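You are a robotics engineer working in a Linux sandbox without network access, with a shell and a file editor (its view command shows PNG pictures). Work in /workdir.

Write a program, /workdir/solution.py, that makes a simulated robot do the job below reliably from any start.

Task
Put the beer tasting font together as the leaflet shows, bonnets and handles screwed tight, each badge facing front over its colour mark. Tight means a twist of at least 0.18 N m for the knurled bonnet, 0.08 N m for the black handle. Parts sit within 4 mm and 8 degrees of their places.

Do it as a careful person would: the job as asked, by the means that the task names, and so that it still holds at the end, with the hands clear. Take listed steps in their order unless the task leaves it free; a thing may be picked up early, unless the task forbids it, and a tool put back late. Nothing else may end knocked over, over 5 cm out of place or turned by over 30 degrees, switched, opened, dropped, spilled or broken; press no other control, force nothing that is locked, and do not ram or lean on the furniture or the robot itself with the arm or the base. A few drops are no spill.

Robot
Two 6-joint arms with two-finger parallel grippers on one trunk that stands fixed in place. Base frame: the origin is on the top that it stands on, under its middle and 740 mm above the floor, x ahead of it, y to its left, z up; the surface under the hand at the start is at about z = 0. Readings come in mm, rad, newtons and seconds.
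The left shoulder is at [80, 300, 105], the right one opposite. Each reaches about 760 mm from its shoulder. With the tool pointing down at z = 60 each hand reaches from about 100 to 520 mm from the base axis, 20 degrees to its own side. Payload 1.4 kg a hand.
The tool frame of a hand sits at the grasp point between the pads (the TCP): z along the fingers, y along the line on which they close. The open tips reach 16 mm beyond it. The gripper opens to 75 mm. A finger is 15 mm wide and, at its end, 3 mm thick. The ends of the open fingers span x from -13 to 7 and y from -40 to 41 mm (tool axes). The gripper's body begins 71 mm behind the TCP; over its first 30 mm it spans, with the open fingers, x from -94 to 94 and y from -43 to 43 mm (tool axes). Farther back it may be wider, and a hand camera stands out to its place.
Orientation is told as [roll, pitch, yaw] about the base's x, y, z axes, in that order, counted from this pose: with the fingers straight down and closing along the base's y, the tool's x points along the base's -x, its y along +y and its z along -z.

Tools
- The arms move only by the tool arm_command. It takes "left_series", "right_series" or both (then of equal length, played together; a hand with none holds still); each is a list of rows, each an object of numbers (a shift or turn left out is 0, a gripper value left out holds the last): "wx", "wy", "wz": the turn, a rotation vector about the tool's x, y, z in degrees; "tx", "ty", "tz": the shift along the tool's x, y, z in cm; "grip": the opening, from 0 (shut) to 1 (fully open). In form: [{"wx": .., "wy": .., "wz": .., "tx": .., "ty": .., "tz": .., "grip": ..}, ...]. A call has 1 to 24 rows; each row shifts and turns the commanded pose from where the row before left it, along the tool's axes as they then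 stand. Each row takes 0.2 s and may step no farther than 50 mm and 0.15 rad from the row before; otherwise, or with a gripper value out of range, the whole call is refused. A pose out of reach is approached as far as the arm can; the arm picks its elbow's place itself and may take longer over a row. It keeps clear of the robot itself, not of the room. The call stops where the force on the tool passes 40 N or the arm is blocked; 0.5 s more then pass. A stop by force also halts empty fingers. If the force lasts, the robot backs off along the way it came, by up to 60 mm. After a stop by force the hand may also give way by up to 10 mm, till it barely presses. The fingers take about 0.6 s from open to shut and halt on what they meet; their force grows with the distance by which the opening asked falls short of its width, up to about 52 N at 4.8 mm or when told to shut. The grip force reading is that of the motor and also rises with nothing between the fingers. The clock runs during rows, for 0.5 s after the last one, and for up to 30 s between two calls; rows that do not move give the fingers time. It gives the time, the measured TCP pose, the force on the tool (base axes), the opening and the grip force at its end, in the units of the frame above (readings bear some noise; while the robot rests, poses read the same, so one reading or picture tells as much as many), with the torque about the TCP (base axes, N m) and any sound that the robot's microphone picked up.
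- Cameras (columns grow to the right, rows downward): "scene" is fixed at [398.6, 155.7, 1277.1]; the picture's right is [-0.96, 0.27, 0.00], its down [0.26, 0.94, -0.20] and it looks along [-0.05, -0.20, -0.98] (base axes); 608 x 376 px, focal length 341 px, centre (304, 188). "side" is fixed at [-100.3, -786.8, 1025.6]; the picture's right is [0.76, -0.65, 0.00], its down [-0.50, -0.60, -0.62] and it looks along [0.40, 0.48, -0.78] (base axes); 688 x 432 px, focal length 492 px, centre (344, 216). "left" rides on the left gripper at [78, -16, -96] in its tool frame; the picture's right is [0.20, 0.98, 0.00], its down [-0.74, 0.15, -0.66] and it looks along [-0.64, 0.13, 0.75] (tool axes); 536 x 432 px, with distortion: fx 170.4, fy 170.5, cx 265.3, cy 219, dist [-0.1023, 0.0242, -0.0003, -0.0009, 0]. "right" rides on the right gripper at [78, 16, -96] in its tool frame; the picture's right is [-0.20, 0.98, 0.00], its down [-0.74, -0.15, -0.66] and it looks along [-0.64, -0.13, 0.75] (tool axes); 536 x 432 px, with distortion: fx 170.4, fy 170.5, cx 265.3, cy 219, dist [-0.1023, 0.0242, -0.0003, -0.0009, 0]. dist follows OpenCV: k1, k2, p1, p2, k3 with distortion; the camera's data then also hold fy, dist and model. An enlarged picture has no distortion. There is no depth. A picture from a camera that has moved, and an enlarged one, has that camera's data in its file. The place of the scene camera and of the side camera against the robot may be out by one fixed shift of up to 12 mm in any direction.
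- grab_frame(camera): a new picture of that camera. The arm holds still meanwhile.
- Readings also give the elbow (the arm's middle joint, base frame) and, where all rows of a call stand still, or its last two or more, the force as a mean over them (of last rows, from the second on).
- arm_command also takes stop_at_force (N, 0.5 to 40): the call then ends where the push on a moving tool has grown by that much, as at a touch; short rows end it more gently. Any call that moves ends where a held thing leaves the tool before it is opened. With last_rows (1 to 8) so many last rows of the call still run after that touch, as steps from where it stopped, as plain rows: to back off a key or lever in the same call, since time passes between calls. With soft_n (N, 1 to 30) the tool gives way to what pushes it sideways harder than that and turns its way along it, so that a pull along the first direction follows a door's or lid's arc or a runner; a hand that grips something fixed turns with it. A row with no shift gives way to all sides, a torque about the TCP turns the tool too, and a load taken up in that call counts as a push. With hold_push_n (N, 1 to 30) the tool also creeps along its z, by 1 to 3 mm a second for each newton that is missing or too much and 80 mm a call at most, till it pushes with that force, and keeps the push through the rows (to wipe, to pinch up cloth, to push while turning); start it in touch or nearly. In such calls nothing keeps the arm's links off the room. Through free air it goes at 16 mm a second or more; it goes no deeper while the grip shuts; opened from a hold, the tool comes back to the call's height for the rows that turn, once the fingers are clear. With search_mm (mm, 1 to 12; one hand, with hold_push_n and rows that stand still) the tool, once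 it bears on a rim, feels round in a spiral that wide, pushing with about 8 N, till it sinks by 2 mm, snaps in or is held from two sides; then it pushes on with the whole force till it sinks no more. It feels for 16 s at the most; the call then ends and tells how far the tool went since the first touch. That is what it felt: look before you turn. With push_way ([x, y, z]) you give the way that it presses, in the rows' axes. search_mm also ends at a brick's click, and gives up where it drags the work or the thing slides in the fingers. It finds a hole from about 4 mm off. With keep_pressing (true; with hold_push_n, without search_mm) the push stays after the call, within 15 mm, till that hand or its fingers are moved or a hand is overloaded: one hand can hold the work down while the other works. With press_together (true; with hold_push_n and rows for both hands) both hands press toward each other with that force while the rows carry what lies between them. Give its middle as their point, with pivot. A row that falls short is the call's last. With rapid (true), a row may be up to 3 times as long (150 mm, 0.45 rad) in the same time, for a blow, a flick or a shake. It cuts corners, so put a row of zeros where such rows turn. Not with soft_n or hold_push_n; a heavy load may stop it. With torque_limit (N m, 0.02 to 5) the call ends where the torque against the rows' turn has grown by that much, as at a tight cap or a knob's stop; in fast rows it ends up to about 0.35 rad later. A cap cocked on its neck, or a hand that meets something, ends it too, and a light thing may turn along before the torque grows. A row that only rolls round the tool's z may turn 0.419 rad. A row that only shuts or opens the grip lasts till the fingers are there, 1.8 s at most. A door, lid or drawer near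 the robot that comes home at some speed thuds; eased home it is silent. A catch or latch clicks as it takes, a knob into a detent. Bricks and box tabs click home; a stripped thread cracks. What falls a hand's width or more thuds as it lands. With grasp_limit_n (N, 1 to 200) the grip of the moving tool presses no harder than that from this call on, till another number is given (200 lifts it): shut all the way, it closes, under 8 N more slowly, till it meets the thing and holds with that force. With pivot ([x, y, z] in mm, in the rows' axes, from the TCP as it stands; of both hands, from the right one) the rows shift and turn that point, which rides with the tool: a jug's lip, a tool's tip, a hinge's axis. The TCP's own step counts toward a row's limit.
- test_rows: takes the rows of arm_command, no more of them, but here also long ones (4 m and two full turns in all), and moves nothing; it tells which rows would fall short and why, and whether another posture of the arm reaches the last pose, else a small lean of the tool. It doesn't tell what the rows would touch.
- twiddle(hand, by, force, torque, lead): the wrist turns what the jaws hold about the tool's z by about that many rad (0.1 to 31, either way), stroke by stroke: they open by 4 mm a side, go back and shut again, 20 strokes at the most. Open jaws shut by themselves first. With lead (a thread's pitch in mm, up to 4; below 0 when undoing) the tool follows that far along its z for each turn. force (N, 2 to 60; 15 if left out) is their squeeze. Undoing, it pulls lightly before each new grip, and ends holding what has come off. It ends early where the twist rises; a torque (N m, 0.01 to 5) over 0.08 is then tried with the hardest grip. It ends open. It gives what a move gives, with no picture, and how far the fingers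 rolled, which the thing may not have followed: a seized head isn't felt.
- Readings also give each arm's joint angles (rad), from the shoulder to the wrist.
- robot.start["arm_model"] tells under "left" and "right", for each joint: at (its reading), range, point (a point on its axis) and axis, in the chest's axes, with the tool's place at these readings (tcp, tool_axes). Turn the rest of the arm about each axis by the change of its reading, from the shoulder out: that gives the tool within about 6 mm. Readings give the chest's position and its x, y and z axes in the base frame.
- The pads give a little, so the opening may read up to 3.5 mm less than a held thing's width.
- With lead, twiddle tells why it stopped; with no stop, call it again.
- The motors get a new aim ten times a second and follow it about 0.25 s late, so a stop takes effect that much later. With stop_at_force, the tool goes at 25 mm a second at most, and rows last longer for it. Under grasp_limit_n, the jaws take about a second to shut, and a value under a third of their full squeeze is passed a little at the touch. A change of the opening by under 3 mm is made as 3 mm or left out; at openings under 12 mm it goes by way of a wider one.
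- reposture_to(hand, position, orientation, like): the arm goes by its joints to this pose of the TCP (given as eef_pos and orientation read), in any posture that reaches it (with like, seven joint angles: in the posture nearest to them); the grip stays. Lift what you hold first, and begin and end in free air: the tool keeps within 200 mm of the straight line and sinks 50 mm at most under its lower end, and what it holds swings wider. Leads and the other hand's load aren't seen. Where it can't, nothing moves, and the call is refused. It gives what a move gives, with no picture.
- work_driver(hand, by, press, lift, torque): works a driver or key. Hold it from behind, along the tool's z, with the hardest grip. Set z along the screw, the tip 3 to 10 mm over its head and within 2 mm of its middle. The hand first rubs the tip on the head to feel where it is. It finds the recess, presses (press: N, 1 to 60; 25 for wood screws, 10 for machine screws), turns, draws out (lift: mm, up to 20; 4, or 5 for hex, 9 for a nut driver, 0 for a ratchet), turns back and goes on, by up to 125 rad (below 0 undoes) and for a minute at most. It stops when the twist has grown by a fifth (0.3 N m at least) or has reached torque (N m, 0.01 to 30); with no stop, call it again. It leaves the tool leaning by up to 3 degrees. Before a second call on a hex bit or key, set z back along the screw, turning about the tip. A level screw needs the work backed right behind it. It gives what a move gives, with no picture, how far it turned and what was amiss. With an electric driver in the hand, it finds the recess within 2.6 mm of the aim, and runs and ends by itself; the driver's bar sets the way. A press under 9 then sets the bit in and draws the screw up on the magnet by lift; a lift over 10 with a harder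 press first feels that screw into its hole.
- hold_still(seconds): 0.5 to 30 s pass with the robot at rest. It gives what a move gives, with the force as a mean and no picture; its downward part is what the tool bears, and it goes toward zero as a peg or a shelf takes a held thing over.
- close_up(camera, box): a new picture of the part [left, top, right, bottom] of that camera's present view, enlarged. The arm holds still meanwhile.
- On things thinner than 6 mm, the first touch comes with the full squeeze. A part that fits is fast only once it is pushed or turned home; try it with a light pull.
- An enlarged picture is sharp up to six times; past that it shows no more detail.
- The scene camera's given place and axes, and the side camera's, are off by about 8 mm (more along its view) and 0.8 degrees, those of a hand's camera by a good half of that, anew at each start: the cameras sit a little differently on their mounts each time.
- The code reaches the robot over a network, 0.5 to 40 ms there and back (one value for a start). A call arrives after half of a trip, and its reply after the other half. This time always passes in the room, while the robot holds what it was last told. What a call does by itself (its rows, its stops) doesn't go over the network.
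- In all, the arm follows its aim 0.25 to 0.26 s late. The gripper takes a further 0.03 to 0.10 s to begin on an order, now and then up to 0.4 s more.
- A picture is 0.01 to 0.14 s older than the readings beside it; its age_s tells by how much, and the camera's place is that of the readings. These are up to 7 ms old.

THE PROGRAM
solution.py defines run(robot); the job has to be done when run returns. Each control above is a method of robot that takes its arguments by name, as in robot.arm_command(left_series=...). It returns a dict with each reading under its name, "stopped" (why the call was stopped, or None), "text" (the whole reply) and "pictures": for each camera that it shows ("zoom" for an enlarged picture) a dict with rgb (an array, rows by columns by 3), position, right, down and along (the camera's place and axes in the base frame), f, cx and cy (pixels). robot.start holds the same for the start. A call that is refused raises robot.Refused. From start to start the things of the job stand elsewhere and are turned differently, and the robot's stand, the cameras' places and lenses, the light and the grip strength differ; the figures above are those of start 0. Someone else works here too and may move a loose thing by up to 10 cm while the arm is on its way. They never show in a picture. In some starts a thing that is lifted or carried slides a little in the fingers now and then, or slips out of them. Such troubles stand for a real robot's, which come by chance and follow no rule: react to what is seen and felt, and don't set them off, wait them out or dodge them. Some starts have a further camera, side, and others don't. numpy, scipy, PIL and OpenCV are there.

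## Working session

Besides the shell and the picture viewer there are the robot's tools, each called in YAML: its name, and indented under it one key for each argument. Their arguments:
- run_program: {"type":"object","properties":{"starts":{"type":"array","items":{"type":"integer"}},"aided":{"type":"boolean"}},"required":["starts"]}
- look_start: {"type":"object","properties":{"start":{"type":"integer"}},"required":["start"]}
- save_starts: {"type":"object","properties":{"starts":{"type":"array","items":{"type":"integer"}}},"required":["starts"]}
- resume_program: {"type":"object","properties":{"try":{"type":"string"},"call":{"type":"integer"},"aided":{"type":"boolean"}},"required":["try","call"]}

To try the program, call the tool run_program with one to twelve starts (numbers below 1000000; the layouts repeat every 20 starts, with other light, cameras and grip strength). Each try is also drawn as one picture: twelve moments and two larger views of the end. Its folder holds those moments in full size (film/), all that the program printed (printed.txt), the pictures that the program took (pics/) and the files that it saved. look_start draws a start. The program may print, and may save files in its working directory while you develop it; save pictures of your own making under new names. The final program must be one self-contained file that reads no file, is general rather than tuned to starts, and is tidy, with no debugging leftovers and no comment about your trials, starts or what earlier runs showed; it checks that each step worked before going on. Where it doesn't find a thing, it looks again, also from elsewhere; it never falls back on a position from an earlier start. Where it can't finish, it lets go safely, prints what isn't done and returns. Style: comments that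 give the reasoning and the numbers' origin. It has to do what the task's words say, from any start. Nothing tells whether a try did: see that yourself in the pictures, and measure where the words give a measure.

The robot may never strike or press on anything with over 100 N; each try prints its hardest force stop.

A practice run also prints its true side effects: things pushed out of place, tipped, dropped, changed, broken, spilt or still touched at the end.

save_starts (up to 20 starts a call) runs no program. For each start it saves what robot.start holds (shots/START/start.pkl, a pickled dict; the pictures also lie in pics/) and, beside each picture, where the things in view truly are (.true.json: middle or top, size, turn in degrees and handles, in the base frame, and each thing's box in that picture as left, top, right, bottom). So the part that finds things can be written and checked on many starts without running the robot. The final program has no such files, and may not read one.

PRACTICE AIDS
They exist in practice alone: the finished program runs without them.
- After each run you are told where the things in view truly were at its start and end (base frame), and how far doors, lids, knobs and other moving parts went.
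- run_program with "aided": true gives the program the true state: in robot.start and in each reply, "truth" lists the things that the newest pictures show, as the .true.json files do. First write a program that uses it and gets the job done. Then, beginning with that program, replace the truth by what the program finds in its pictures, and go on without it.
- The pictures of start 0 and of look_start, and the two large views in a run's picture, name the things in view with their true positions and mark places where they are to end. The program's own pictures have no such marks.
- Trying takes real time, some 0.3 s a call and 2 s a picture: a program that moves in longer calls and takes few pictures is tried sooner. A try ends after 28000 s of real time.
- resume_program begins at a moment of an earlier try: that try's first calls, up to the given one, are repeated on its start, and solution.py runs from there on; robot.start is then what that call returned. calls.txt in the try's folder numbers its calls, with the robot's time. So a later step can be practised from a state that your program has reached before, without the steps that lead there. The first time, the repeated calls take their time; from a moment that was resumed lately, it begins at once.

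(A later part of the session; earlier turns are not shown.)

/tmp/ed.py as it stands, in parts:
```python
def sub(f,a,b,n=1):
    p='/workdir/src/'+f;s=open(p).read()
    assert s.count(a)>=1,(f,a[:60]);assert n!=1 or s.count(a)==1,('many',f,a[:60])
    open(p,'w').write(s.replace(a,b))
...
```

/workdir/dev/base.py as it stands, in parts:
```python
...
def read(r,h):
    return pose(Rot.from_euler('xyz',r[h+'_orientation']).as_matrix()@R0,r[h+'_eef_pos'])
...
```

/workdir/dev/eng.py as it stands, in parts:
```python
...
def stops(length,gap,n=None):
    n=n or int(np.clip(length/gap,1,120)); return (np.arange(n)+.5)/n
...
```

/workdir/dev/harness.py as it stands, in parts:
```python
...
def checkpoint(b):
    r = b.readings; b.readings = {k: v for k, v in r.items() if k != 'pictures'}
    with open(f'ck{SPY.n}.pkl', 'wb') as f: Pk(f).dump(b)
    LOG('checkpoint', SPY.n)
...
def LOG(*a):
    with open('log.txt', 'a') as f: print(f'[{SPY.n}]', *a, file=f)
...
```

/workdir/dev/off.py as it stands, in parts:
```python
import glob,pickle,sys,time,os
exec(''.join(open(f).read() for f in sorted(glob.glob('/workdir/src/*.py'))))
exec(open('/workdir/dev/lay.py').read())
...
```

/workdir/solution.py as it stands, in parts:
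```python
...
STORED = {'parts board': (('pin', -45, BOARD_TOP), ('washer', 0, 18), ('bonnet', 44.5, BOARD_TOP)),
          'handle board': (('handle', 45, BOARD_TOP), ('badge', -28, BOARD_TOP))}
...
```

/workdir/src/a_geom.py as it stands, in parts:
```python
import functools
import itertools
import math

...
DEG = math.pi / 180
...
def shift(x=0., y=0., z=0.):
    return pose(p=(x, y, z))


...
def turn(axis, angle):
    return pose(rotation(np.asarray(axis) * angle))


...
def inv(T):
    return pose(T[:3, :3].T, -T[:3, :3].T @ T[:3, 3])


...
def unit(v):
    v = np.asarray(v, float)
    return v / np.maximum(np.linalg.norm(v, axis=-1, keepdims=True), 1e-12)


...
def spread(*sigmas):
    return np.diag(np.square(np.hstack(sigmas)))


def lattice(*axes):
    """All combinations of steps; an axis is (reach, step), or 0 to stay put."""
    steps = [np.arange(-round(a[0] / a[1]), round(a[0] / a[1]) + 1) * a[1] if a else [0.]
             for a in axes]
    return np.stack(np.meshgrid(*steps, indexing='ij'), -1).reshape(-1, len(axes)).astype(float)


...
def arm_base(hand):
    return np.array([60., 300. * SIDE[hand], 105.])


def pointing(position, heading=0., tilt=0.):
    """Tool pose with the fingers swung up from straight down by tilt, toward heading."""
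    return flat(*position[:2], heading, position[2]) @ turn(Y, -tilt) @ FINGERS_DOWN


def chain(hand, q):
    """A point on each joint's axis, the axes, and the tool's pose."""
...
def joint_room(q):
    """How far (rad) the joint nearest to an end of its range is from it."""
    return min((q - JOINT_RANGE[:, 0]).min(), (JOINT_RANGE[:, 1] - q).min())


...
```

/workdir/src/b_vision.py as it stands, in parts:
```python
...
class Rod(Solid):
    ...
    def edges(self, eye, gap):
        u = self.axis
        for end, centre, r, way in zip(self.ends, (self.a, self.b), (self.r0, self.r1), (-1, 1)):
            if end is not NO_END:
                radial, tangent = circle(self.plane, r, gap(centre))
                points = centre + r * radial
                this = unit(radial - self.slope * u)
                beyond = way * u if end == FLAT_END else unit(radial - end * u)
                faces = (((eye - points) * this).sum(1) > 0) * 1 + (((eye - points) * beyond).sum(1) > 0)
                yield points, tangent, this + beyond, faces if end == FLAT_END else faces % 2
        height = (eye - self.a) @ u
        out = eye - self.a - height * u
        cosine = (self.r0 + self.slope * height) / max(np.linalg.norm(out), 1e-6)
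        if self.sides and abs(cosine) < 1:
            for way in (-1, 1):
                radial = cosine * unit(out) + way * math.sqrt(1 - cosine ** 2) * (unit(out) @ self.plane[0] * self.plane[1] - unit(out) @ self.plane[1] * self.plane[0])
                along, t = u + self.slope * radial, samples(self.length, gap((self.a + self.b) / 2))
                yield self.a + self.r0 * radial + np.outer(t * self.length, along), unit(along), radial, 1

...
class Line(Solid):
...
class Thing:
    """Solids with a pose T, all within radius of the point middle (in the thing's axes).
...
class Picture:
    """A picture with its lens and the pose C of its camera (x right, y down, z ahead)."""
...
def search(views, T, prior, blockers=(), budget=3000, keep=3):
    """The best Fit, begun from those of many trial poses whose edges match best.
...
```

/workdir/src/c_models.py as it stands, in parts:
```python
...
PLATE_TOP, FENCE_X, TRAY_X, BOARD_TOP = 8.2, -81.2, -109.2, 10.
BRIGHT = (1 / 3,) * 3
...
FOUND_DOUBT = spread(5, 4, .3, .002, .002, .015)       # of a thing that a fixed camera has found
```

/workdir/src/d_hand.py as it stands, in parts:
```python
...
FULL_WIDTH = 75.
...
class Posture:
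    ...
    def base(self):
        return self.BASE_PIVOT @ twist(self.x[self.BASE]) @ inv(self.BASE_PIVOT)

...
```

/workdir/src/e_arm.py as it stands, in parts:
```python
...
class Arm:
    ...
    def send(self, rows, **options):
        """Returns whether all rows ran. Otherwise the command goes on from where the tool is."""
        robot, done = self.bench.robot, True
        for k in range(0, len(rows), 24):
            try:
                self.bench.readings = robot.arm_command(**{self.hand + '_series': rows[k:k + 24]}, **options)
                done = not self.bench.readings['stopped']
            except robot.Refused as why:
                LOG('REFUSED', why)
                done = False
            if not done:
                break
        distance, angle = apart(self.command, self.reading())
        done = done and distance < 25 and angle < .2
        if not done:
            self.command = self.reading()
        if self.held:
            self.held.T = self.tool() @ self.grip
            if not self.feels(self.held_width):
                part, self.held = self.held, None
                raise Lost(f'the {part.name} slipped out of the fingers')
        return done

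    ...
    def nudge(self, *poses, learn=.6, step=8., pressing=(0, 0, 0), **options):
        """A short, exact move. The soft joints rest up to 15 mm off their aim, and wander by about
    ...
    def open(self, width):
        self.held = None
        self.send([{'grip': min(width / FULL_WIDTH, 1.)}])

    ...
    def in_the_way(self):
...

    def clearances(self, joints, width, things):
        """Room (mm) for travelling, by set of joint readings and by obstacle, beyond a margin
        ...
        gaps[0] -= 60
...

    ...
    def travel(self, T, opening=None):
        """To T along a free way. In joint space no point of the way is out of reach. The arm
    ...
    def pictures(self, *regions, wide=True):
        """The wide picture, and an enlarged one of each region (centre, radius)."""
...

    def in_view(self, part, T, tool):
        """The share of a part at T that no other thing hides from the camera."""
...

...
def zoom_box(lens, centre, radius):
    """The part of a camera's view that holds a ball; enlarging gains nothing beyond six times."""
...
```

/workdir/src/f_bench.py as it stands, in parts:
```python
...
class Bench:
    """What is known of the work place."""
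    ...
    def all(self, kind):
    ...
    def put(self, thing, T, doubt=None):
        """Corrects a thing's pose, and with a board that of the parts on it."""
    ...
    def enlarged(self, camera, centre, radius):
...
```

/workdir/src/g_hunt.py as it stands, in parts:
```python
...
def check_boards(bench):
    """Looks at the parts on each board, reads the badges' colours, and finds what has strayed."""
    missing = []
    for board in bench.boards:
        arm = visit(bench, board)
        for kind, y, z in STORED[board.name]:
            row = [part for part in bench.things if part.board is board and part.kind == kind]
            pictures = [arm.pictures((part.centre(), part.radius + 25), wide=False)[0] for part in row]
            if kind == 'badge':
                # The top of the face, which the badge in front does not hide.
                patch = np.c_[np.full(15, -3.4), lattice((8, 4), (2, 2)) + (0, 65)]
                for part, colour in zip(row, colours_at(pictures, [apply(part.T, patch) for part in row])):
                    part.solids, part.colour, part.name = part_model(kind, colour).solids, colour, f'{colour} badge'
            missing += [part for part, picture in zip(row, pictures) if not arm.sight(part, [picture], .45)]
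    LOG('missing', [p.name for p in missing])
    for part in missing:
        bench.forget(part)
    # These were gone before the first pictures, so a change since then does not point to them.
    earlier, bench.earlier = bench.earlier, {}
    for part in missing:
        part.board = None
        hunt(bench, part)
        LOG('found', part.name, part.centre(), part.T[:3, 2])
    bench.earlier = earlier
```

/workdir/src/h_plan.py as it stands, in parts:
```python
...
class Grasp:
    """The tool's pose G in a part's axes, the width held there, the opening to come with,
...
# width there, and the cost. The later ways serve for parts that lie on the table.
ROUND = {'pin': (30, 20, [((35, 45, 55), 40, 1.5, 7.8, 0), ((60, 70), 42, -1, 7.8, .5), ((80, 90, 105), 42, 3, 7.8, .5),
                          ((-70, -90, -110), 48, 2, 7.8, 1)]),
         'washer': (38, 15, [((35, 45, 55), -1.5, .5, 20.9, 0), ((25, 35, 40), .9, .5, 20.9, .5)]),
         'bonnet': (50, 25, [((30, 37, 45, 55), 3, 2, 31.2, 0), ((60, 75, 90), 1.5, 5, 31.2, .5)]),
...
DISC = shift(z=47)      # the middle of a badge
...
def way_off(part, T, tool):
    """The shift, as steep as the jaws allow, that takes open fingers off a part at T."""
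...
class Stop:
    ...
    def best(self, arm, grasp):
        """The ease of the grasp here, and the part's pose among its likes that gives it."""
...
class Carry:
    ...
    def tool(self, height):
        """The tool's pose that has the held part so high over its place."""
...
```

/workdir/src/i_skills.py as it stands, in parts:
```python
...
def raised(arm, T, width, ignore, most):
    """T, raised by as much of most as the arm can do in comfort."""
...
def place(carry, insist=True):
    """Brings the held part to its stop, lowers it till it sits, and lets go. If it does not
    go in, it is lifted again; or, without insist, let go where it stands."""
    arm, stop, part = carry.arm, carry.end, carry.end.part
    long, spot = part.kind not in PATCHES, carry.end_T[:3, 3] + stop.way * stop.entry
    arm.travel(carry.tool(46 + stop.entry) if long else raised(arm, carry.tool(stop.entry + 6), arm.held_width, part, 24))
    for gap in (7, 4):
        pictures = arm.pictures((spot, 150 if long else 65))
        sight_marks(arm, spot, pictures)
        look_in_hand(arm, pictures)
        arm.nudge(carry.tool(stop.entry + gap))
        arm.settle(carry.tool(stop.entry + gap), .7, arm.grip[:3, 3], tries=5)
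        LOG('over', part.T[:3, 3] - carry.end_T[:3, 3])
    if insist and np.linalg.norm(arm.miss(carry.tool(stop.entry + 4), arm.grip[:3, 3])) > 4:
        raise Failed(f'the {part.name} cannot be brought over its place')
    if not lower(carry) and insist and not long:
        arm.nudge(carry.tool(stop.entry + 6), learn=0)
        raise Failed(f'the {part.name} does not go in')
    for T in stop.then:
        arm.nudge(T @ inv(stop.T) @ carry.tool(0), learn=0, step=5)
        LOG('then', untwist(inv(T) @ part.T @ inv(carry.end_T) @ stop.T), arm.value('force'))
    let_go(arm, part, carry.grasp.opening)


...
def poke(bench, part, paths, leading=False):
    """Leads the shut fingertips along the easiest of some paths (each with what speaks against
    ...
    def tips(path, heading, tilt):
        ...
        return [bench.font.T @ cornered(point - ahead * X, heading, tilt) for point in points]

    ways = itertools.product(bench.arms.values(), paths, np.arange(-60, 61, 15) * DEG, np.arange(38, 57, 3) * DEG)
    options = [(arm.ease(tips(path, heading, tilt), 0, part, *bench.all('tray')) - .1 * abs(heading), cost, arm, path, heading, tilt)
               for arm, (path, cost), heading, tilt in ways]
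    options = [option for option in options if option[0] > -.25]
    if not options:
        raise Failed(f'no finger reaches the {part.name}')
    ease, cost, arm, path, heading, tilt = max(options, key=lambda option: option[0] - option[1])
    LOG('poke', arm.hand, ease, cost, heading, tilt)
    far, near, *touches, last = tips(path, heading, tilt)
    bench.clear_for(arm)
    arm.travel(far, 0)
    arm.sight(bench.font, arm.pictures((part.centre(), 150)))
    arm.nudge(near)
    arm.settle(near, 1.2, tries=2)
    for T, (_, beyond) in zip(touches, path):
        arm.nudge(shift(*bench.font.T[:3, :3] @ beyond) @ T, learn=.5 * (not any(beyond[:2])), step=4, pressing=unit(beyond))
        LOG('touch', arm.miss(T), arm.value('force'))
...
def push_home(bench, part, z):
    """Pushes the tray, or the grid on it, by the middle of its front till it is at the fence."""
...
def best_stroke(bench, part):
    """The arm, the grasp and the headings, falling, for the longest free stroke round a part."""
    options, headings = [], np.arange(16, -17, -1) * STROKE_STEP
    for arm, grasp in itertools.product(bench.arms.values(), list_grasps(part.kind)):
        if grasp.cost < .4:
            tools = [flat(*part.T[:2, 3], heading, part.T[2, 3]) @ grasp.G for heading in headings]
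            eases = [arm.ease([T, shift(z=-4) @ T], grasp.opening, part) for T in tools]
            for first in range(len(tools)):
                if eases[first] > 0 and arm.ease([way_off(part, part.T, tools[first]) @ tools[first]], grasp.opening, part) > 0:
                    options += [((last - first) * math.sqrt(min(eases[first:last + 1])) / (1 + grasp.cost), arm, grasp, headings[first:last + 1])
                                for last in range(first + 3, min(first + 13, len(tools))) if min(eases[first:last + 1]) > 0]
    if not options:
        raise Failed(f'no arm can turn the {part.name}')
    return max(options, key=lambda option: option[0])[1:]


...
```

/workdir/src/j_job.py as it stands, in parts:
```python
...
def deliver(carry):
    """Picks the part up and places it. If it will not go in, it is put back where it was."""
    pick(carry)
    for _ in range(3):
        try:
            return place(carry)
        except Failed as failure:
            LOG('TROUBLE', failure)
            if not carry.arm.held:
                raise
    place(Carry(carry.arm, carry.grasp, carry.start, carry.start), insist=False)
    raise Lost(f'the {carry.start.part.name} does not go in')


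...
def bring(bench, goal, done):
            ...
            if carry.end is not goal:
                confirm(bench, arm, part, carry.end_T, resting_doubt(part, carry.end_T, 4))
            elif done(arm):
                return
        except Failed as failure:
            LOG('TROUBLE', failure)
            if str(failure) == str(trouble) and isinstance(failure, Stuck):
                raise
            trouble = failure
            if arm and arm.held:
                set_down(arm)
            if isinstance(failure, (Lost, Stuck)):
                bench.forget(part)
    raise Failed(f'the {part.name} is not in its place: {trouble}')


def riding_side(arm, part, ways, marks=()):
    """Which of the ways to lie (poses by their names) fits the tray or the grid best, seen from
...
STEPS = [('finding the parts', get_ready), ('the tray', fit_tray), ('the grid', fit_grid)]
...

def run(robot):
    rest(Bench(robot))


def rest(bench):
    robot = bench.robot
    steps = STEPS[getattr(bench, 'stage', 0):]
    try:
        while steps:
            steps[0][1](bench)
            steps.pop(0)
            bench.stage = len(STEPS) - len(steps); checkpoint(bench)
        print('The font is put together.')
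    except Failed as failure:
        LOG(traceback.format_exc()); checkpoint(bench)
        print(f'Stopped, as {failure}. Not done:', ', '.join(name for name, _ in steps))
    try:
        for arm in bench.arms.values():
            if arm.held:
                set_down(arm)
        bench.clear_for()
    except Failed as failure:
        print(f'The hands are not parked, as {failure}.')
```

```bash
cd /workdir; cat > dev/strip.py <<'EOF'
import ast, glob, re
src = ''.join(open(f).read() for f in sorted(glob.glob('/workdir/src/*.py')))
src = src.replace("            bench.stage = len(STEPS) - len(steps); checkpoint(bench)\n", "")
tree, lines = ast.parse(src), src.split('\n')
drop = set()
for n in ast.walk(tree):
    if isinstance(n, ast.Expr) and re.search(r'\bLOG\(|\bcheckpoint\(|\btruth\(|\.note\(', ast.get_source_segment(src, n) or '') and not isinstance(n.value, ast.Constant):
        drop |= set(range(n.lineno - 1, n.end_lineno))
    if isinstance(n, ast.FunctionDef) and n.name == 'note':
        drop |= set(range(n.lineno - 2, n.end_lineno))
out = '\n'.join(l for k, l in enumerate(lines) if k not in drop)
open('/workdir/final.py', 'w').write(out)
ast.parse(out)
EOF
python dev/strip.py; wc final.py; awk 'length>120' final.py | wc -l; awk 'length>110' final.py | wc -l; python -c "import black" ; python -c "import pyflakes"; python -c "import pycodestyle"; awk 'length>120 {print NR": "$0}' final.py
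```

```text
  2528  17106 127869 final.py
33
89
294:                 radial = cosine * unit(out) + way * math.sqrt(1 - cosine ** 2) * (unit(out) @ self.plane[0] * self.plane[1] - unit(out) @ self.plane[1] * self.plane[0])
628:     return (inv(fit.T) @ best.T)[0, 3] if best.score > max(least, fit.score - .05) and best.merit > 1.15 * fit.merit + 6 else 0.
1070:         T = chain(self.hand, start + (goal - start) * shares + random.normal(0, .1 + .4 * boldness, 6) * [1, 0, 0, 1, 1, 1])[2]
1090:             return all((self.clearances(way[k::5], width, things) > needed[k::5]).all() for k in range(min(5, len(way))))
1116:             stops.append(next(k for k in range(len(way) - 1, 0, -1) if k == stops[-1] + 1 or free(way[stops[-1]], way[k])))
1144:         shots += [robot.close_up(camera=self.hand, box=zoom_box(self.lens, *region))['pictures']['zoom'] for region in regions]
1151:         others = [thing for thing in self.bench.things if thing.kind and math.dist(thing.T[:2, 3], T[:2, 3]) > 10 and thing is not part]
1216:         return np.array([(x, y, z, 0) for x in np.linspace(-135, 135, 19) for y in (-28, 0, 28) for z in (0, part.height)])
1218:         return np.array([(0, 25 * math.sin(a), 47 + 25 * math.cos(a), 4) for a in np.arange(12) * 30 * DEG] + [(0, 0, 8, 8)])
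1263:         feet = [Thing('foot', foot, (0, 0, 50), 130, arm.posture.base() @ shift(*arm_base(hand)[:2])) for hand, arm in self.arms.items()]
1290:             self.put(thing, thing.T @ shift(by + fit.x[0]), FOUND_DOUBT if thing in self.boards else thing.doubt + spread(4, [0] * 5))
1324:         return Picture(self.robot.close_up(camera=camera, box=zoom_box(lens, centre, radius))['pictures']['zoom'], lens.C)
1330:                 + [self.enlarged(name, (370, y, 30), 290) for y in (300, -130, -540)] for name, lens in self.cameras.items()}
1350:         if joint_room(q) > .15 and np.delete(arm.clearances([q], FULL_WIDTH, arm.in_the_way()), 1).min() > 20 and arm.ease([T], FULL_WIDTH) > .3:
1400:         return (dark + cv2.morphologyEx(dark, cv2.MORPH_CLOSE, cv2.getStructuringElement(cv2.MORPH_ELLIPSE, (23, 23)))) / 2
1538: RINGS = {'pin': ((0, 3), (10, 3), (20, 7), (30, 3.9), (40, 3.9), (52, 3.9), (64.5, 3.9)), 'bonnet': ((0, 15.6), (16, 15.6)),
1824:          'handle': (44, 25, [((45, 52, 60), 50, 7, 26.3, 0), ((60, 66, 72), 52, 5, 26.3, .3), ((80, 90, 105), 56, 8, 26.5, .5),
1865:         rims = [Grasp(DISC @ turn(X, roll * DEG) @ pointing((0, 0, 0), 0, tilt * DEG) @ shift(-2, 0, -9.5), 58, 70, 30, 0)
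1910:                         ease *= .1 + .9 * arm.in_view(self.part, T, poses[1]) * arm.in_view(self.part, lift @ T, poses[2])
2046:     arm.travel(carry.tool(46 + stop.entry) if long else raised(arm, carry.tool(stop.entry + 6), arm.held_width, part, 24))
2084:             arm.nudge(shift(*aside) @ carry.tool(max(before - 6, -7 if threaded else -3)), learn=.5, step=4, pressing=way)
2104:     options = [(arm.ease(tips(path, heading, tilt), 0, part, *bench.all('tray')) - .1 * abs(heading), cost, arm, path, heading, tilt)
2117:         arm.nudge(shift(*bench.font.T[:3, :3] @ beyond) @ T, learn=.5 * (not any(beyond[:2])), step=4, pressing=unit(beyond))
2135:     poke(bench, grid, [([(point + aside * Y, beyond * Z) for point, beyond in way], T[1, 2] * aside / 4) for aside in (0, -47, 47)])
2147:     ways = [([(max(out, flush) + spare, 0), push, push, (flush + 8, 0)], cost) for spare, cost in ((30, 0), (15, .3), (7, .6))]
2148:     poke(bench, part, [([((x - 12, side * y, PLATE_TOP + 17), -side * beyond * Y) for y, beyond in way], cost) for way, cost in ways])
2167:                 if eases[first] > 0 and arm.ease([way_off(part, part.T, tools[first]) @ tools[first]], grasp.opening, part) > 0:
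2168:                     options += [((last - first) * math.sqrt(min(eases[first:last + 1])) / (1 + grasp.cost), arm, grasp, headings[first:last + 1])
2169:                                 for last in range(first + 3, min(first + 13, len(tools))) if min(eases[first:last + 1]) > 0]
2194:             free = arm.nudge(*[shift(z=-2) @ rest(h) @ grasp.G for h in headings[1:]], learn=0, step=49, torque_limit=torque)
2224:     for spot in sorted(np.c_[lattice((120, 30), (420, 30)) + (290, -50), np.full(9 * 29, 15)], key=lambda p: math.dist(p, front)):
2401:     marks = [Line((-134, 27.8, 6.2), (134, 27.8, 6.2), -Z, BRIGHT, 4.), Line((-134, -27.8, 13.8), (134, -27.8, 13.8), Z, ANY, 3.)]
2412:             side = np.sign(along) if abs(along) > 3.5 else riding_side(push_home(bench, grid, PLATE_TOP + 22), grid, ways, marks)[0]Traceback (most recent call last):
  File "<string>", line 1, in <module>
    import black
ModuleNotFoundError: No module named 'black'
Traceback (most recent call last):
  File "<string>", line 1, in <module>
    import pyflakes
ModuleNotFoundError: No module named 'pyflakes'
Traceback (most recent call last):
  File "<string>", line 1, in <module>
    import pycodestyle
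ModuleNotFoundError: No module named 'pycodestyle'
```

```bash
cd /workdir; grep -n -B14 -m1 'cannot be brought' runs/046_start*/log.txt | cut -c1-220 | head -70; for s in 4 17; do echo == $s; grep -v ' fit ' runs/046_start$s/log.txt | grep -iE 'TROUBLE|stopped|bump|found|drop' | cut -c1-160 | head -30; done
```

```text
runs/046_start13/log.txt-377-[631] fit 262 right font 0.79 90 x [-0.06  0.36 -0.12] [0.05 0.01 0.03] sd [0.41 0.43 0.49]
runs/046_start13/log.txt-378-[631] fit 263 right yellow badge 0.84 286 x [-0.17  0.24  0.02] [ 0.26 -0.23 -0.13] sd [1.29 0.42 0.09]
runs/046_start13/log.txt-379-[634] fit 264 right font 0.70 85 x [-0.03  0.18 -0.13] [ 0.04  0.   -0.  ] sd [0.38 0.44 0.41]
runs/046_start13/log.txt-380-[634] fit 265 right yellow badge 0.80 290 x [ 0.14 -0.02 -0.01] [-0.03  0.06 -0.01] sd [1.03 0.29 0.08]
runs/046_start13/log.txt-381-[642] in hand [100.6   81.84  41.73]
runs/046_start13/log.txt-382-[642] fit 266 right yellow badge 0.75 180 x [-0.39 -0.01 -0.23] [ 0.04  0.2  -0.49] sd [1.4  0.44 0.1 ]
runs/046_start13/log.txt-383-[646] fit 267 right handle board 0.53 179 x [-0.22 -0.78  0.06] [-0.07  0.01 -0.05] sd [0.38 0.13 0.19]
runs/046_start13/log.txt-384-[646] in hand [52.6  41.19 15.96]
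runs/046_start13/log.txt-385-[646] fit 268 right yellow badge 0.61 108 x [-0.   -0.19  0.25] [-0.18  0.05  0.04] sd [1.37 0.51 0.14]
runs/046_start13/log.txt-386-[652] over [ 0.4   0.32 23.48]
runs/046_start13/log.txt-387-[654] fit 269 right handle board 0.50 207 x [-0.09  0.76 -0.42] [ 0.1  -0.02  0.05] sd [0.33 0.17 0.12]
runs/046_start13/log.txt-388-[654] in hand [68.07 52.94 22.33]
runs/046_start13/log.txt-389-[654] fit 270 right yellow badge 0.64 137 x [ 0.08 -0.09  0.12] [-0.12 -0.07  0.06] sd [1.23 0.4  0.11]
runs/046_start13/log.txt-390-[660] over [ 3.21  0.35 23.48]
runs/046_start13/log.txt:391:[660] TROUBLE the yellow badge cannot be brought over its place
== 4
[86] found handle [ 246.79 -319.73   11.22] [-0.99  0.13  0.03]
[93] found handle [ 390.05 -319.57   12.43] [-1.   -0.02  0.06]
[194] found handle [ 297.58 -342.71   21.25] [0.27 0.96 0.04]
[197] BUMP the right hand has bumped into something [1.5, 0.0, 27.2] [ 189.44 -149.74   15.24]
[198] stopped stopped in row 1 (right hand): the force on the tool passed its limit at 40 N (the readings are from after the stop); the commanded pose is now th
[198] TROUBLE the right hand has bumped into something
[209] found pin [320.21  97.51  42.97] [-0.01  0.    1.  ]
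[278] TROUBLE DROP bonnet [322.76  77.17 174.98]
[278] TROUBLE slipped
[278] TROUBLE slipped
[283] found bonnet [247.91  -2.61  23.  ] [ 0.   -0.75  0.67]
[286] TROUBLE the bonnet is not where it was
[297] found bonnet [310.1   74.62  24.09] [0.09 0.79 0.6 ]
[305] TROUBLE the bonnet is not where it was
[309] found bonnet [395.74  33.4    6.8 ] [-0.  0. -1.]
[309] TROUBLE no arm can bring the bonnet to its place
[312] found bonnet [396.91  32.83   6.95] [-0.  0. -1.]
[312] TROUBLE no arm can bring the bonnet to its place
[312] TROUBLE FAILED no arm can bring the bonnet to its place
[312] TROUBLE handle StopIteration()
[312] TROUBLE handle StopIteration()
[312] TROUBLE handle StopIteration()
[336] TROUBLE DROP red badge [ 209.75 -510.58  104.29]
[336] TROUBLE slipped
[336] TROUBLE slipped
[510] TROUBLE the red badge is nowhere to be seen
[723] TROUBLE the red badge is nowhere to be seen
[744] TROUBLE DROP yellow badge [ 283.32 -390.91  136.36]
[744] TROUBLE slipped
[744] TROUBLE slipped
== 17
[90] found bonnet [282.69 157.91  17.22] [ 0.01 -0.    1.  ]
[101] found handle [ 281.87 -331.31   20.51] [0.15 0.98 0.13]
[108] found handle [ 342.28 -320.02   20.78] [-0.6   0.79 -0.13]
[112] BUMP the right hand has bumped into something [1.9, -1.7, 17.7] [ 188.48 -149.06   15.7 ]
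[168] TROUBLE DROP bonnet [238.96 160.48 134.79]
[168] TROUBLE slipped
[168] TROUBLE slipped
[180] found bonnet [251.81 104.07  17.23] [ 0.01  0.01 -1.  ]
[180] TROUBLE no arm can bring the bonnet to its place
[183] found bonnet [251.88 104.06  17.08] [ 0.    0.01 -1.  ]
[183] TROUBLE no arm can bring the bonnet to its place
[183] TROUBLE FAILED no arm can bring the bonnet to its place
[308] TROUBLE handle Failed('the handle does not go in')
[308] TROUBLE handle StopIteration()
[310] TROUBLE handle Lost('the handle slipped out of the fingers')
[328] TROUBLE DROP red badge [ 264.33 -357.95  153.72]
[328] TROUBLE slipped
[328] TROUBLE slipped
[499] TROUBLE the red badge is nowhere to be seen
[678] TROUBLE the red badge is nowhere to be seen
[697] TROUBLE DROP yellow badge [ 344.01 -375.11  149.85]
[697] TROUBLE slipped
[697] TROUBLE slipped
[719] found yellow badge [ 309.87 -384.76   13.13] [-1.    0.06 -0.02]
[843] TROUBLE the yellow badge does not go in
[947] TROUBLE the yellow badge does not go in
[984] TROUBLE the yellow badge is not where it was put
[1152] TROUBLE the yellow badge is nowhere to be seen
[1319] TROUBLE the yellow badge is nowhere to be seen
[1322] TROUBLE the blue badge is not where it was
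```

```bash
cd /workdir; cp -r src dev/src_before_tidy; cat dev/ed.py; cat > /tmp/tidy.py <<'EOF'
exec(open('/workdir/dev/ed.py').read())
import glob
def S(old, new):
    fs = [f for f in glob.glob('/workdir/src/*.py') if old in open(f).read()]
    assert len(fs) == 1 and open(fs[0]).read().count(old) == 1, (old, fs)
    t = open(fs[0]).read().replace(old, new); open(fs[0], 'w').write(t)

S('''import functools
import itertools
''', '''"""Puts the beer tasting font together in the leaflet's order: drip tray, grid, three pins,
three washers, three bonnets and three handles (both screwed tight), and the three badges.

The arms truly stand up to 20 mm and 6 degrees from where they are read, and the parts' fits
leave one or two millimetres. So all fine work goes by the hand cameras: each thing is a model
of a few solids, whose edges are fitted to the pictures. Every sighting also teaches a filter
the arm's errors. A part is looked at before it is gripped, in the fingers, and once it has been
let go; one that is not where it should be is looked for and brought anew.

Units are mm, rad, N and N m.
"""
import functools
import itertools
''')
S('''            for way in (-1, 1):
                radial = cosine * unit(out) + way * math.sqrt(1 - cosine ** 2) * (unit(out) @ self.plane[0] * self.plane[1] - unit(out) @ self.plane[1] * self.plane[0])
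''', '''            beside = unit(out) @ self.plane[0] * self.plane[1] - unit(out) @ self.plane[1] * self.plane[0]
            for way in (-1, 1):
                radial = cosine * unit(out) + way * math.sqrt(1 - cosine ** 2) * beside
''')
S('''    return (inv(fit.T) @ best.T)[0, 3] if best.score > max(least, fit.score - .05) and best.merit > 1.15 * fit.merit + 6 else 0.
''', '''    better = best.score > max(least, fit.score - .05) and best.merit > 1.15 * fit.merit + 6
    return (inv(fit.T) @ best.T)[0, 3] if better else 0.
''')
S('''        T = chain(self.hand, start + (goal - start) * shares + random.normal(0, .1 + .4 * boldness, 6) * [1, 0, 0, 1, 1, 1])[2]
''', '''        aside = random.normal(0, .1 + .4 * boldness, 6) * [1, 0, 0, 1, 1, 1]
        T = chain(self.hand, start + (goal - start) * shares + aside)[2]
''')
S('''            return all((self.clearances(way[k::5], width, things) > needed[k::5]).all() for k in range(min(5, len(way))))
''', '''            return all((self.clearances(way[k::5], width, things) > needed[k::5]).all()
                       for k in range(min(5, len(way))))
''')
S('''            stops.append(next(k for k in range(len(way) - 1, 0, -1) if k == stops[-1] + 1 or free(way[stops[-1]], way[k])))
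''', '''            stops.append(next(k for k in range(len(way) - 1, 0, -1)
                              if k == stops[-1] + 1 or free(way[stops[-1]], way[k])))
''')
S('''        shots += [robot.close_up(camera=self.hand, box=zoom_box(self.lens, *region))['pictures']['zoom'] for region in regions]
''', '''        shots += [robot.close_up(camera=self.hand, box=zoom_box(self.lens, *region))['pictures']['zoom']
                  for region in regions]
''')
S('''        others = [thing for thing in self.bench.things if thing.kind and math.dist(thing.T[:2, 3], T[:2, 3]) > 10 and thing is not part]
''', '''        others = [thing for thing in self.bench.things
                  if thing.kind and math.dist(thing.T[:2, 3], T[:2, 3]) > 10 and thing is not part]
''')
S('''        return np.array([(x, y, z, 0) for x in np.linspace(-135, 135, 19) for y in (-28, 0, 28) for z in (0, part.height)])
''', '''        return np.array([(x, y, z, 0) for x in np.linspace(-135, 135, 19)
                         for y in (-28, 0, 28) for z in (0, part.height)])
''')
S('''        return np.array([(0, 25 * math.sin(a), 47 + 25 * math.cos(a), 4) for a in np.arange(12) * 30 * DEG] + [(0, 0, 8, 8)])
''', '''        rim = [(0, 25 * math.sin(a), 47 + 25 * math.cos(a), 4) for a in np.arange(12) * 30 * DEG]
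        return np.array(rim + [(0, 0, 8, 8)])
''')
S('''        feet = [Thing('foot', foot, (0, 0, 50), 130, arm.posture.base() @ shift(*arm_base(hand)[:2])) for hand, arm in self.arms.items()]
''', '''        feet = [Thing('foot', foot, (0, 0, 50), 130, arm.posture.base() @ shift(*arm_base(hand)[:2]))
                for hand, arm in self.arms.items()]
''')
S('''            self.put(thing, thing.T @ shift(by + fit.x[0]), FOUND_DOUBT if thing in self.boards else thing.doubt + spread(4, [0] * 5))
''', '''            doubt = FOUND_DOUBT if thing in self.boards else thing.doubt + spread(4, [0] * 5)
            self.put(thing, thing.T @ shift(by + fit.x[0]), doubt)
''')
S('''        return Picture(self.robot.close_up(camera=camera, box=zoom_box(lens, centre, radius))['pictures']['zoom'], lens.C)
''', '''        reply = self.robot.close_up(camera=camera, box=zoom_box(lens, centre, radius))
        return Picture(reply['pictures']['zoom'], lens.C)
''')
S('''                + [self.enlarged(name, (370, y, 30), 290) for y in (300, -130, -540)] for name, lens in self.cameras.items()}
''', '''                + [self.enlarged(name, (370, y, 30), 290) for y in (300, -130, -540)]
                for name, lens in self.cameras.items()}
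''')
S('''        if joint_room(q) > .15 and np.delete(arm.clearances([q], FULL_WIDTH, arm.in_the_way()), 1).min() > 20 and arm.ease([T], FULL_WIDTH) > .3:
''', '''        if (joint_room(q) > .15 and np.delete(arm.clearances([q], FULL_WIDTH, arm.in_the_way()), 1).min() > 20
                and arm.ease([T], FULL_WIDTH) > .3):
''')
S('''        return (dark + cv2.morphologyEx(dark, cv2.MORPH_CLOSE, cv2.getStructuringElement(cv2.MORPH_ELLIPSE, (23, 23)))) / 2
''', '''        disc = cv2.getStructuringElement(cv2.MORPH_ELLIPSE, (23, 23))
        return (dark + cv2.morphologyEx(dark, cv2.MORPH_CLOSE, disc)) / 2
''')
S('''(64.5, 3.9)), 'bonnet': ((0, 15.6), (16, 15.6)),
''', '''(64.5, 3.9)),
         'bonnet': ((0, 15.6), (16, 15.6)),
''')
S('''         'handle': (44, 25, [((45, 52, 60), 50, 7, 26.3, 0), ((60, 66, 72), 52, 5, 26.3, .3), ((80, 90, 105), 56, 8, 26.5, .5),
                             ((70, 90, 105, 120), 32, 7, 23.2, .7), ((-70, -90, -110, -125), 52, 7, 24.3, 1)])}
''', '''         'handle': (44, 25, [((45, 52, 60), 50, 7, 26.3, 0), ((60, 66, 72), 52, 5, 26.3, .3),
                             ((80, 90, 105), 56, 8, 26.5, .5), ((70, 90, 105, 120), 32, 7, 23.2, .7),
                             ((-70, -90, -110, -125), 52, 7, 24.3, 1)])}
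''')
S('''ROUND = {'pin': (30, 20, [((35, 45, 55), 40, 1.5, 7.8, 0), ((60, 70), 42, -1, 7.8, .5), ((80, 90, 105), 42, 3, 7.8, .5),
                          ((-70, -90, -110), 48, 2, 7.8, 1)]),
''', '''ROUND = {'pin': (30, 20, [((35, 45, 55), 40, 1.5, 7.8, 0), ((60, 70), 42, -1, 7.8, .5),
                          ((80, 90, 105), 42, 3, 7.8, .5), ((-70, -90, -110), 48, 2, 7.8, 1)]),
''')
S('''        rims = [Grasp(DISC @ turn(X, roll * DEG) @ pointing((0, 0, 0), 0, tilt * DEG) @ shift(-2, 0, -9.5), 58, 70, 30, 0)
                for roll in''', '''        rims = [Grasp(DISC @ turn(X, roll * DEG) @ pointing((0, 0, 0), 0, tilt * DEG) @ shift(-2, 0, -9.5),
                      58, 70, 30, 0) for roll in''')
S('''                        ease *= .1 + .9 * arm.in_view(self.part, T, poses[1]) * arm.in_view(self.part, lift @ T, poses[2])
''', '''                        view = arm.in_view(self.part, T, poses[1]) * arm.in_view(self.part, lift @ T, poses[2])
                        ease *= .1 + .9 * view
''')
S('''    arm.travel(carry.tool(46 + stop.entry) if long else raised(arm, carry.tool(stop.entry + 6), arm.held_width, part, 24))
''', '''    arm.travel(carry.tool(46 + stop.entry) if long
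               else raised(arm, carry.tool(stop.entry + 6), arm.held_width, part, 24))
''')
S('''            arm.nudge(shift(*aside) @ carry.tool(max(before - 6, -7 if threaded else -3)), learn=.5, step=4, pressing=way)
''', '''            height = max(before - 6, -7 if threaded else -3)
            arm.nudge(shift(*aside) @ carry.tool(height), learn=.5, step=4, pressing=way)
''')
S('''    options = [(arm.ease(tips(path, heading, tilt), 0, part, *bench.all('tray')) - .1 * abs(heading), cost, arm, path, heading, tilt)
               for arm, (path, cost), heading, tilt in ways]
''', '''    options = [(arm.ease(tips(path, heading, tilt), 0, part, *bench.all('tray')) - .1 * abs(heading),
                cost, arm, path, heading, tilt) for arm, (path, cost), heading, tilt in ways]
''')
S('''    ease, cost, arm, path, heading, tilt = max(options, key=lambda option: option[0] - option[1])
    LOG('poke', arm.hand, ease, cost, heading, tilt)
''', '''    arm, path, heading, tilt = max(options, key=lambda option: option[0] - option[1])[2:]
    LOG('poke', arm.hand, heading, tilt)
''')
S('''        arm.nudge(shift(*bench.font.T[:3, :3] @ beyond) @ T, learn=.5 * (not any(beyond[:2])), step=4, pressing=unit(beyond))
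''', '''        aim = shift(*bench.font.T[:3, :3] @ beyond) @ T
        arm.nudge(aim, learn=.5 * (not any(beyond[:2])), step=4, pressing=unit(beyond))
''')
S('''    poke(bench, grid, [([(point + aside * Y, beyond * Z) for point, beyond in way], T[1, 2] * aside / 4) for aside in (0, -47, 47)])
''', '''    poke(bench, grid, [([(point + aside * Y, beyond * Z) for point, beyond in way], T[1, 2] * aside / 4)
                       for aside in (0, -47, 47)])
''')
S('''    ways = [([(max(out, flush) + spare, 0), push, push, (flush + 8, 0)], cost) for spare, cost in ((30, 0), (15, .3), (7, .6))]
    poke(bench, part, [([((x - 12, side * y, PLATE_TOP + 17), -side * beyond * Y) for y, beyond in way], cost) for way, cost in ways])
''', '''    ways = [([(max(out, flush) + spare, 0), push, push, (flush + 8, 0)], cost)
            for spare, cost in ((30, 0), (15, .3), (7, .6))]
    poke(bench, part, [([((x - 12, side * y, PLATE_TOP + 17), -side * beyond * Y) for y, beyond in way], cost)
                       for way, cost in ways])
''')
S('''            for first in range(len(tools)):
                if eases[first] > 0 and arm.ease([way_off(part, part.T, tools[first]) @ tools[first]], grasp.opening, part) > 0:
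                    options += [((last - first) * math.sqrt(min(eases[first:last + 1])) / (1 + grasp.cost), arm, grasp, headings[first:last + 1])
                                for last in range(first + 3, min(first + 13, len(tools))) if min(eases[first:last + 1]) > 0]
''', '''            for first, T in enumerate(tools):
                if eases[first] > 0 and arm.ease([way_off(part, part.T, T) @ T], grasp.opening, part) > 0:
                    for last in range(first + 3, min(first + 13, len(tools))):
                        ease = min(eases[first:last + 1])
                        if ease > 0:
                            merit = (last - first) * math.sqrt(ease) / (1 + grasp.cost)
                            options.append((merit, arm, grasp, headings[first:last + 1]))
''')
S('''            free = arm.nudge(*[shift(z=-2) @ rest(h) @ grasp.G for h in headings[1:]], learn=0, step=49, torque_limit=torque)
''', '''            way = [shift(z=-2) @ rest(h) @ grasp.G for h in headings[1:]]
            free = arm.nudge(*way, learn=0, step=49, torque_limit=torque)
''')
S('''    for spot in sorted(np.c_[lattice((120, 30), (420, 30)) + (290, -50), np.full(9 * 29, 15)], key=lambda p: math.dist(p, front)):
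''', '''    reached = lattice((120, 30), (420, 30), 0) + (290, -50, 15)
    for spot in sorted(reached, key=lambda point: math.dist(point, front)):
''')
S('''    marks = [Line((-134, 27.8, 6.2), (134, 27.8, 6.2), -Z, BRIGHT, 4.), Line(''', '''    marks = [Line((-134, 27.8, 6.2), (134, 27.8, 6.2), -Z, BRIGHT, 4.),
             Line(''')
S('''            side = np.sign(along) if abs(along) > 3.5 else riding_side(push_home(bench, grid, PLATE_TOP + 22), grid, ways, marks)[0]
''', '''            if abs(along) > 3.5:
                side = np.sign(along)
            else:
                side, _ = riding_side(push_home(bench, grid, PLATE_TOP + 22), grid, ways, marks)
''')
S('''            except robot.Refused as why:
                LOG('REFUSED', why)
''', '''            except robot.Refused:
                LOG('REFUSED', traceback.format_exc().splitlines()[-1])
''')
S('''        pictures = arm.pictures((spot, 150 if long else 65))
''', '''        pictures = arm.pictures((spot, 150 if long else 65))
''')
S('''        except Failed as failure:
            LOG('TROUBLE', failure)
            if not carry.arm.held:
                raise
''', '''        except Failed as failure:
            LOG('TROUBLE', failure)
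            if not carry.arm.held:
                raise
            print(f'Trying again, as {failure}.')
''')
S('''                raise
            trouble = failure
''', '''                raise
            print(f'Trying again, as {failure}.')
            trouble = failure
''')
S('''def run(robot):
    rest(Bench(robot))


def rest(bench):
    robot = bench.robot
    steps = STEPS[getattr(bench, 'stage', 0):]
''', '''def run(robot):
    rest(Bench(robot))


def rest(bench):
    steps = STEPS[getattr(bench, 'stage', 0):]
''')
EOF
python /tmp/tidy.py
cat > dev/strip.py <<'EOF'
import ast, glob, re
src = ''.join(open(f).read() for f in sorted(glob.glob('/workdir/src/*.py')))
for old, new in [("            bench.stage = len(STEPS) - len(steps); checkpoint(bench)\n", ""),
                 ("        LOG(traceback.format_exc()); checkpoint(bench)\n", ""),
                 ("    rest(Bench(robot))\n\n\ndef rest(bench):\n    steps = STEPS[getattr(bench, 'stage', 0):]\n", "    bench, steps = Bench(robot), list(STEPS)\n")]:
    assert old in src; src = src.replace(old, new)
tree, lines = ast.parse(src), src.split('\n')
drop = set()
for n in ast.walk(tree):
    if isinstance(n, ast.Expr) and not isinstance(n.value, ast.Constant) and re.search(r'\bLOG\(|\bcheckpoint\(|\btruth\(|\.note\(', lines[n.lineno - 1]):
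        drop |= set(range(n.lineno - 1, n.end_lineno))
    if isinstance(n, ast.FunctionDef) and n.name == 'note':
        drop |= set(range(n.lineno - 2, n.end_lineno))
out = '\n'.join(l for k, l in enumerate(lines) if k not in drop)
open('/workdir/final.py', 'w').write(out)
tree = ast.parse(out)
# unused names
import collections, builtins, symtable
loads = collections.Counter([n.id for n in ast.walk(tree) if isinstance(n, ast.Name) and isinstance(n.ctx, ast.Load)] + [n.attr for n in ast.walk(tree) if isinstance(n, ast.Attribute) and isinstance(n.ctx, ast.Load)])
for n in ast.walk(tree):
    if isinstance(n, (ast.FunctionDef, ast.ClassDef)) and not loads[n.name] and not n.name.startswith('__') and n.name != 'run': print('unused def', n.name)
    if isinstance(n, ast.Attribute) and isinstance(n.ctx, ast.Store) and not loads[n.attr]: print('unused attr', n.attr)
    if isinstance(n, ast.FunctionDef):
        ld = {m.id for m in ast.walk(n) if isinstance(m, ast.Name) and isinstance(m.ctx, ast.Load)}
        st = {m.id for m in ast.walk(n) if isinstance(m, ast.Name) and isinstance(m.ctx, ast.Store)} | {a.arg for a in n.args.args} | {m.name for m in ast.walk(n) if isinstance(m, ast.ExceptHandler) and m.name}
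        if st - ld - {'_', 'self'}: print('unused local', n.name, st - ld - {'_', 'self'})
ns = {}; exec(compile(out, 'final', 'exec'), ns)
for k in ns:
    if not loads[k] and not k.startswith('__') and k != 'run': print('unused global', k)
def walk(t):
    for s in t.get_symbols():
        if s.is_global() and s.is_referenced() and s.get_name() not in ns and not hasattr(builtins, s.get_name()): print('UNDEFINED', t.get_name(), s.get_name())
    for c in t.get_children(): walk(c)
walk(symtable.symtable(out, 'final', 'exec'))
for k, l in enumerate(out.split('\n')):
    if len(l) > 120: print('long', k + 1, l)
EOF
python dev/strip.py; tail -30 final.py; grep -nE 'print\(|open\(' final.py
```

```text
def sub(f,a,b,n=1):
    p='/workdir/src/'+f;s=open(p).read()
    assert s.count(a)>=1,(f,a[:60]);assert n!=1 or s.count(a)==1,('many',f,a[:60])
    open(p,'w').write(s.replace(a,b))
def cut(f,a,b,new):
    p='/workdir/src/'+f;s=open(p).read();i=s.index(a);j=s.index(b,i+1) if b else len(s)
    open(p,'w').write(s[:i]+new+s[j:])
unused local check_boards {'z', 'y'}
unused local hides {'eye'}
unused local measures {'T', 'blockers', 'picture'}
unused local edges {'eye'}
UNDEFINED top x
UNDEFINED top z
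UNDEFINED top y
UNDEFINED top kind

def get_ready(bench):
    survey(bench)
    bench.marks = read_marks(bench)
    for thing in bench.boards + bench.all('tray') + bench.all('grid'):
        if thing not in bench.things:
            seek(bench, thing)
    check_boards(bench)


STEPS = [('finding the parts', get_ready), ('the tray', fit_tray), ('the grid', fit_grid)]
STEPS += [(f'the {kind}s', functools.partial(fit_three, kind=kind)) for kind in HEIGHTS]


def run(robot):
    bench, steps = Bench(robot), list(STEPS)
    try:
        while steps:
            steps[0][1](bench)
            steps.pop(0)
        print('The font is put together.')
    except Failed as failure:
        print(f'Stopped, as {failure}. Not done:', ', '.join(name for name, _ in steps))
    try:
        for arm in bench.arms.values():
            if arm.held:
                set_down(arm)
        bench.clear_for()
    except Failed as failure:
        print(f'The hands are not parked, as {failure}.')
1015:    def open(self, width):
1387:        arm.open(width)
2021:    arm.open(opening)
2236:            arm.open(grasp.opening)
2326:            print(f'Trying again, as {failure}.')
2365:            print(f'Trying again, as {failure}.')
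2560:        print('The font is put together.')
2562:        print(f'Stopped, as {failure}. Not done:', ', '.join(name for name, _ in steps))
2569:        print(f'The hands are not parked, as {failure}.')
```

```bash
cd /workdir; cat > /tmp/t2.py <<'EOF'
exec(open('/workdir/dev/ed.py').read())
sub('j_job.py', '''    except Failed as failure:
        LOG(traceback.format_exc()); checkpoint(bench)
''', '''    except Exception as failure:
        LOG(traceback.format_exc()); checkpoint(bench)
        # Whatever has gone wrong, the hands still have to let go and get clear.
''')
sub('j_job.py', '''    except Failed as failure:
        print(f'The hands are not parked''', '''    except (Failed, bench.robot.Refused) as failure:
        print(f'The hands are not parked''')
sub('g_hunt.py', '''        for kind, y, z in STORED[board.name]:
            row =''', '''        for kind, *_ in STORED[board.name]:
            row =''')
EOF
python /tmp/t2.py
cat > mk <<'EOF'
#!/bin/sh
cd /workdir
if [ "$1" = final ]; then python dev/strip.py | grep -v 'UNDEFINED top'; cp final.py solution.py; else cat src/*.py dev/harness.py "$@" > solution.py; fi
python -m py_compile solution.py
EOF
./mk; cat par; head -30 dev/p5.py; time ./par dev/p5.py 2>&1 | tail -8; ./mk final; grep -nE 'LOG|truth|checkpoint|note\(|pickle|trial|start [0-9]|run [0-9]' solution.py | head -30
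```

```text
#!/bin/bash
export OMP_NUM_THREADS=1 OPENBLAS_NUM_THREADS=1
python $1 0 1 2 3 4 5 6 7 8 9 > /tmp/o1 2>&1 & python $1 10 11 12 13 14 15 16 17 18 19 > /tmp/o2 2>&1; wait; cat /tmp/o1 /tmp/o2
exec(open('dev/rep.py').read())
class Got(Exception): pass
def bring(b,goal,*a):
    t0=time.time()
    try: c=next_carry(b,goal);print(goal.part.name,'D' if c.end is goal else 'R',c.arm.hand[0],round(c.ease,2),f'{time.time()-t0:.0f}s',end=' | ')
    except Failed: print(goal.part.name,'NONE',end=' | ')
for k in map(int,sys.argv[1:]):
    b=fake(k);b.wall.T=shift(y=max(FONTS[k][1],-190));print(k,end=' ')
    fit_tray(b);fit_grid(b);print()
12 tray D l 0.84 0s | grid D r 0.94 0s | 
13 tray D l 0.88 0s | grid D r 0.94 0s | 
14 tray D l 0.84 0s | grid D r 0.93 0s | 
15 tray D l 0.89 0s | grid D r 0.94 0s | 
16 tray D l 0.88 0s | grid D r 0.72 0s | 
17 tray D l 0.85 0s | grid D r 0.94 0s | 
18 tray D l 0.9 0s | grid D r 0.71 0s | 
19 tray D l 0.89 0s | grid D r 0.92 0s | 
unused local hides {'eye'}
unused local measures {'picture', 'T', 'blockers'}
unused local edges {'eye'}
600:    """The best Fit, begun from those of many trial poses whose edges match best.
602:    The trials fill the prior out to 2.7 sigma, most densely where the pictures change most, and
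604:    trials only if no wider one from its camera is there."""
620:    trials = lattice(*[(math.floor(2.7 * m / step), 1) for m in motion])
621:    trials = trials[np.linalg.norm(trials * step / motion, axis=1) < 2.9]
622:    twists = (trials * step / motion) @ (root @ ways).T
628:        scores[np.abs(trials - trials[scores.argmax()]).max(1) < 2] = -np.inf
1498:        trials = [facing_robot(T @ turn(Z, math.pi / 2)) for T in candidates(bench, font, pictures, 2)]
1499:        for T in trials + [fit.T for fit in fits.values()]:
1649:    trials = []
1653:        trials.append((fit.all_round * math.sqrt(fit.hits), part.T @ twist(fit.x)))
1654:    return [T for _, T in sorted(trials, key=lambda trial: -trial[0]) if not known(arm.bench, part, T)]
real	0m11.644s
user	0m22.582s
sys	0m0.156s
```

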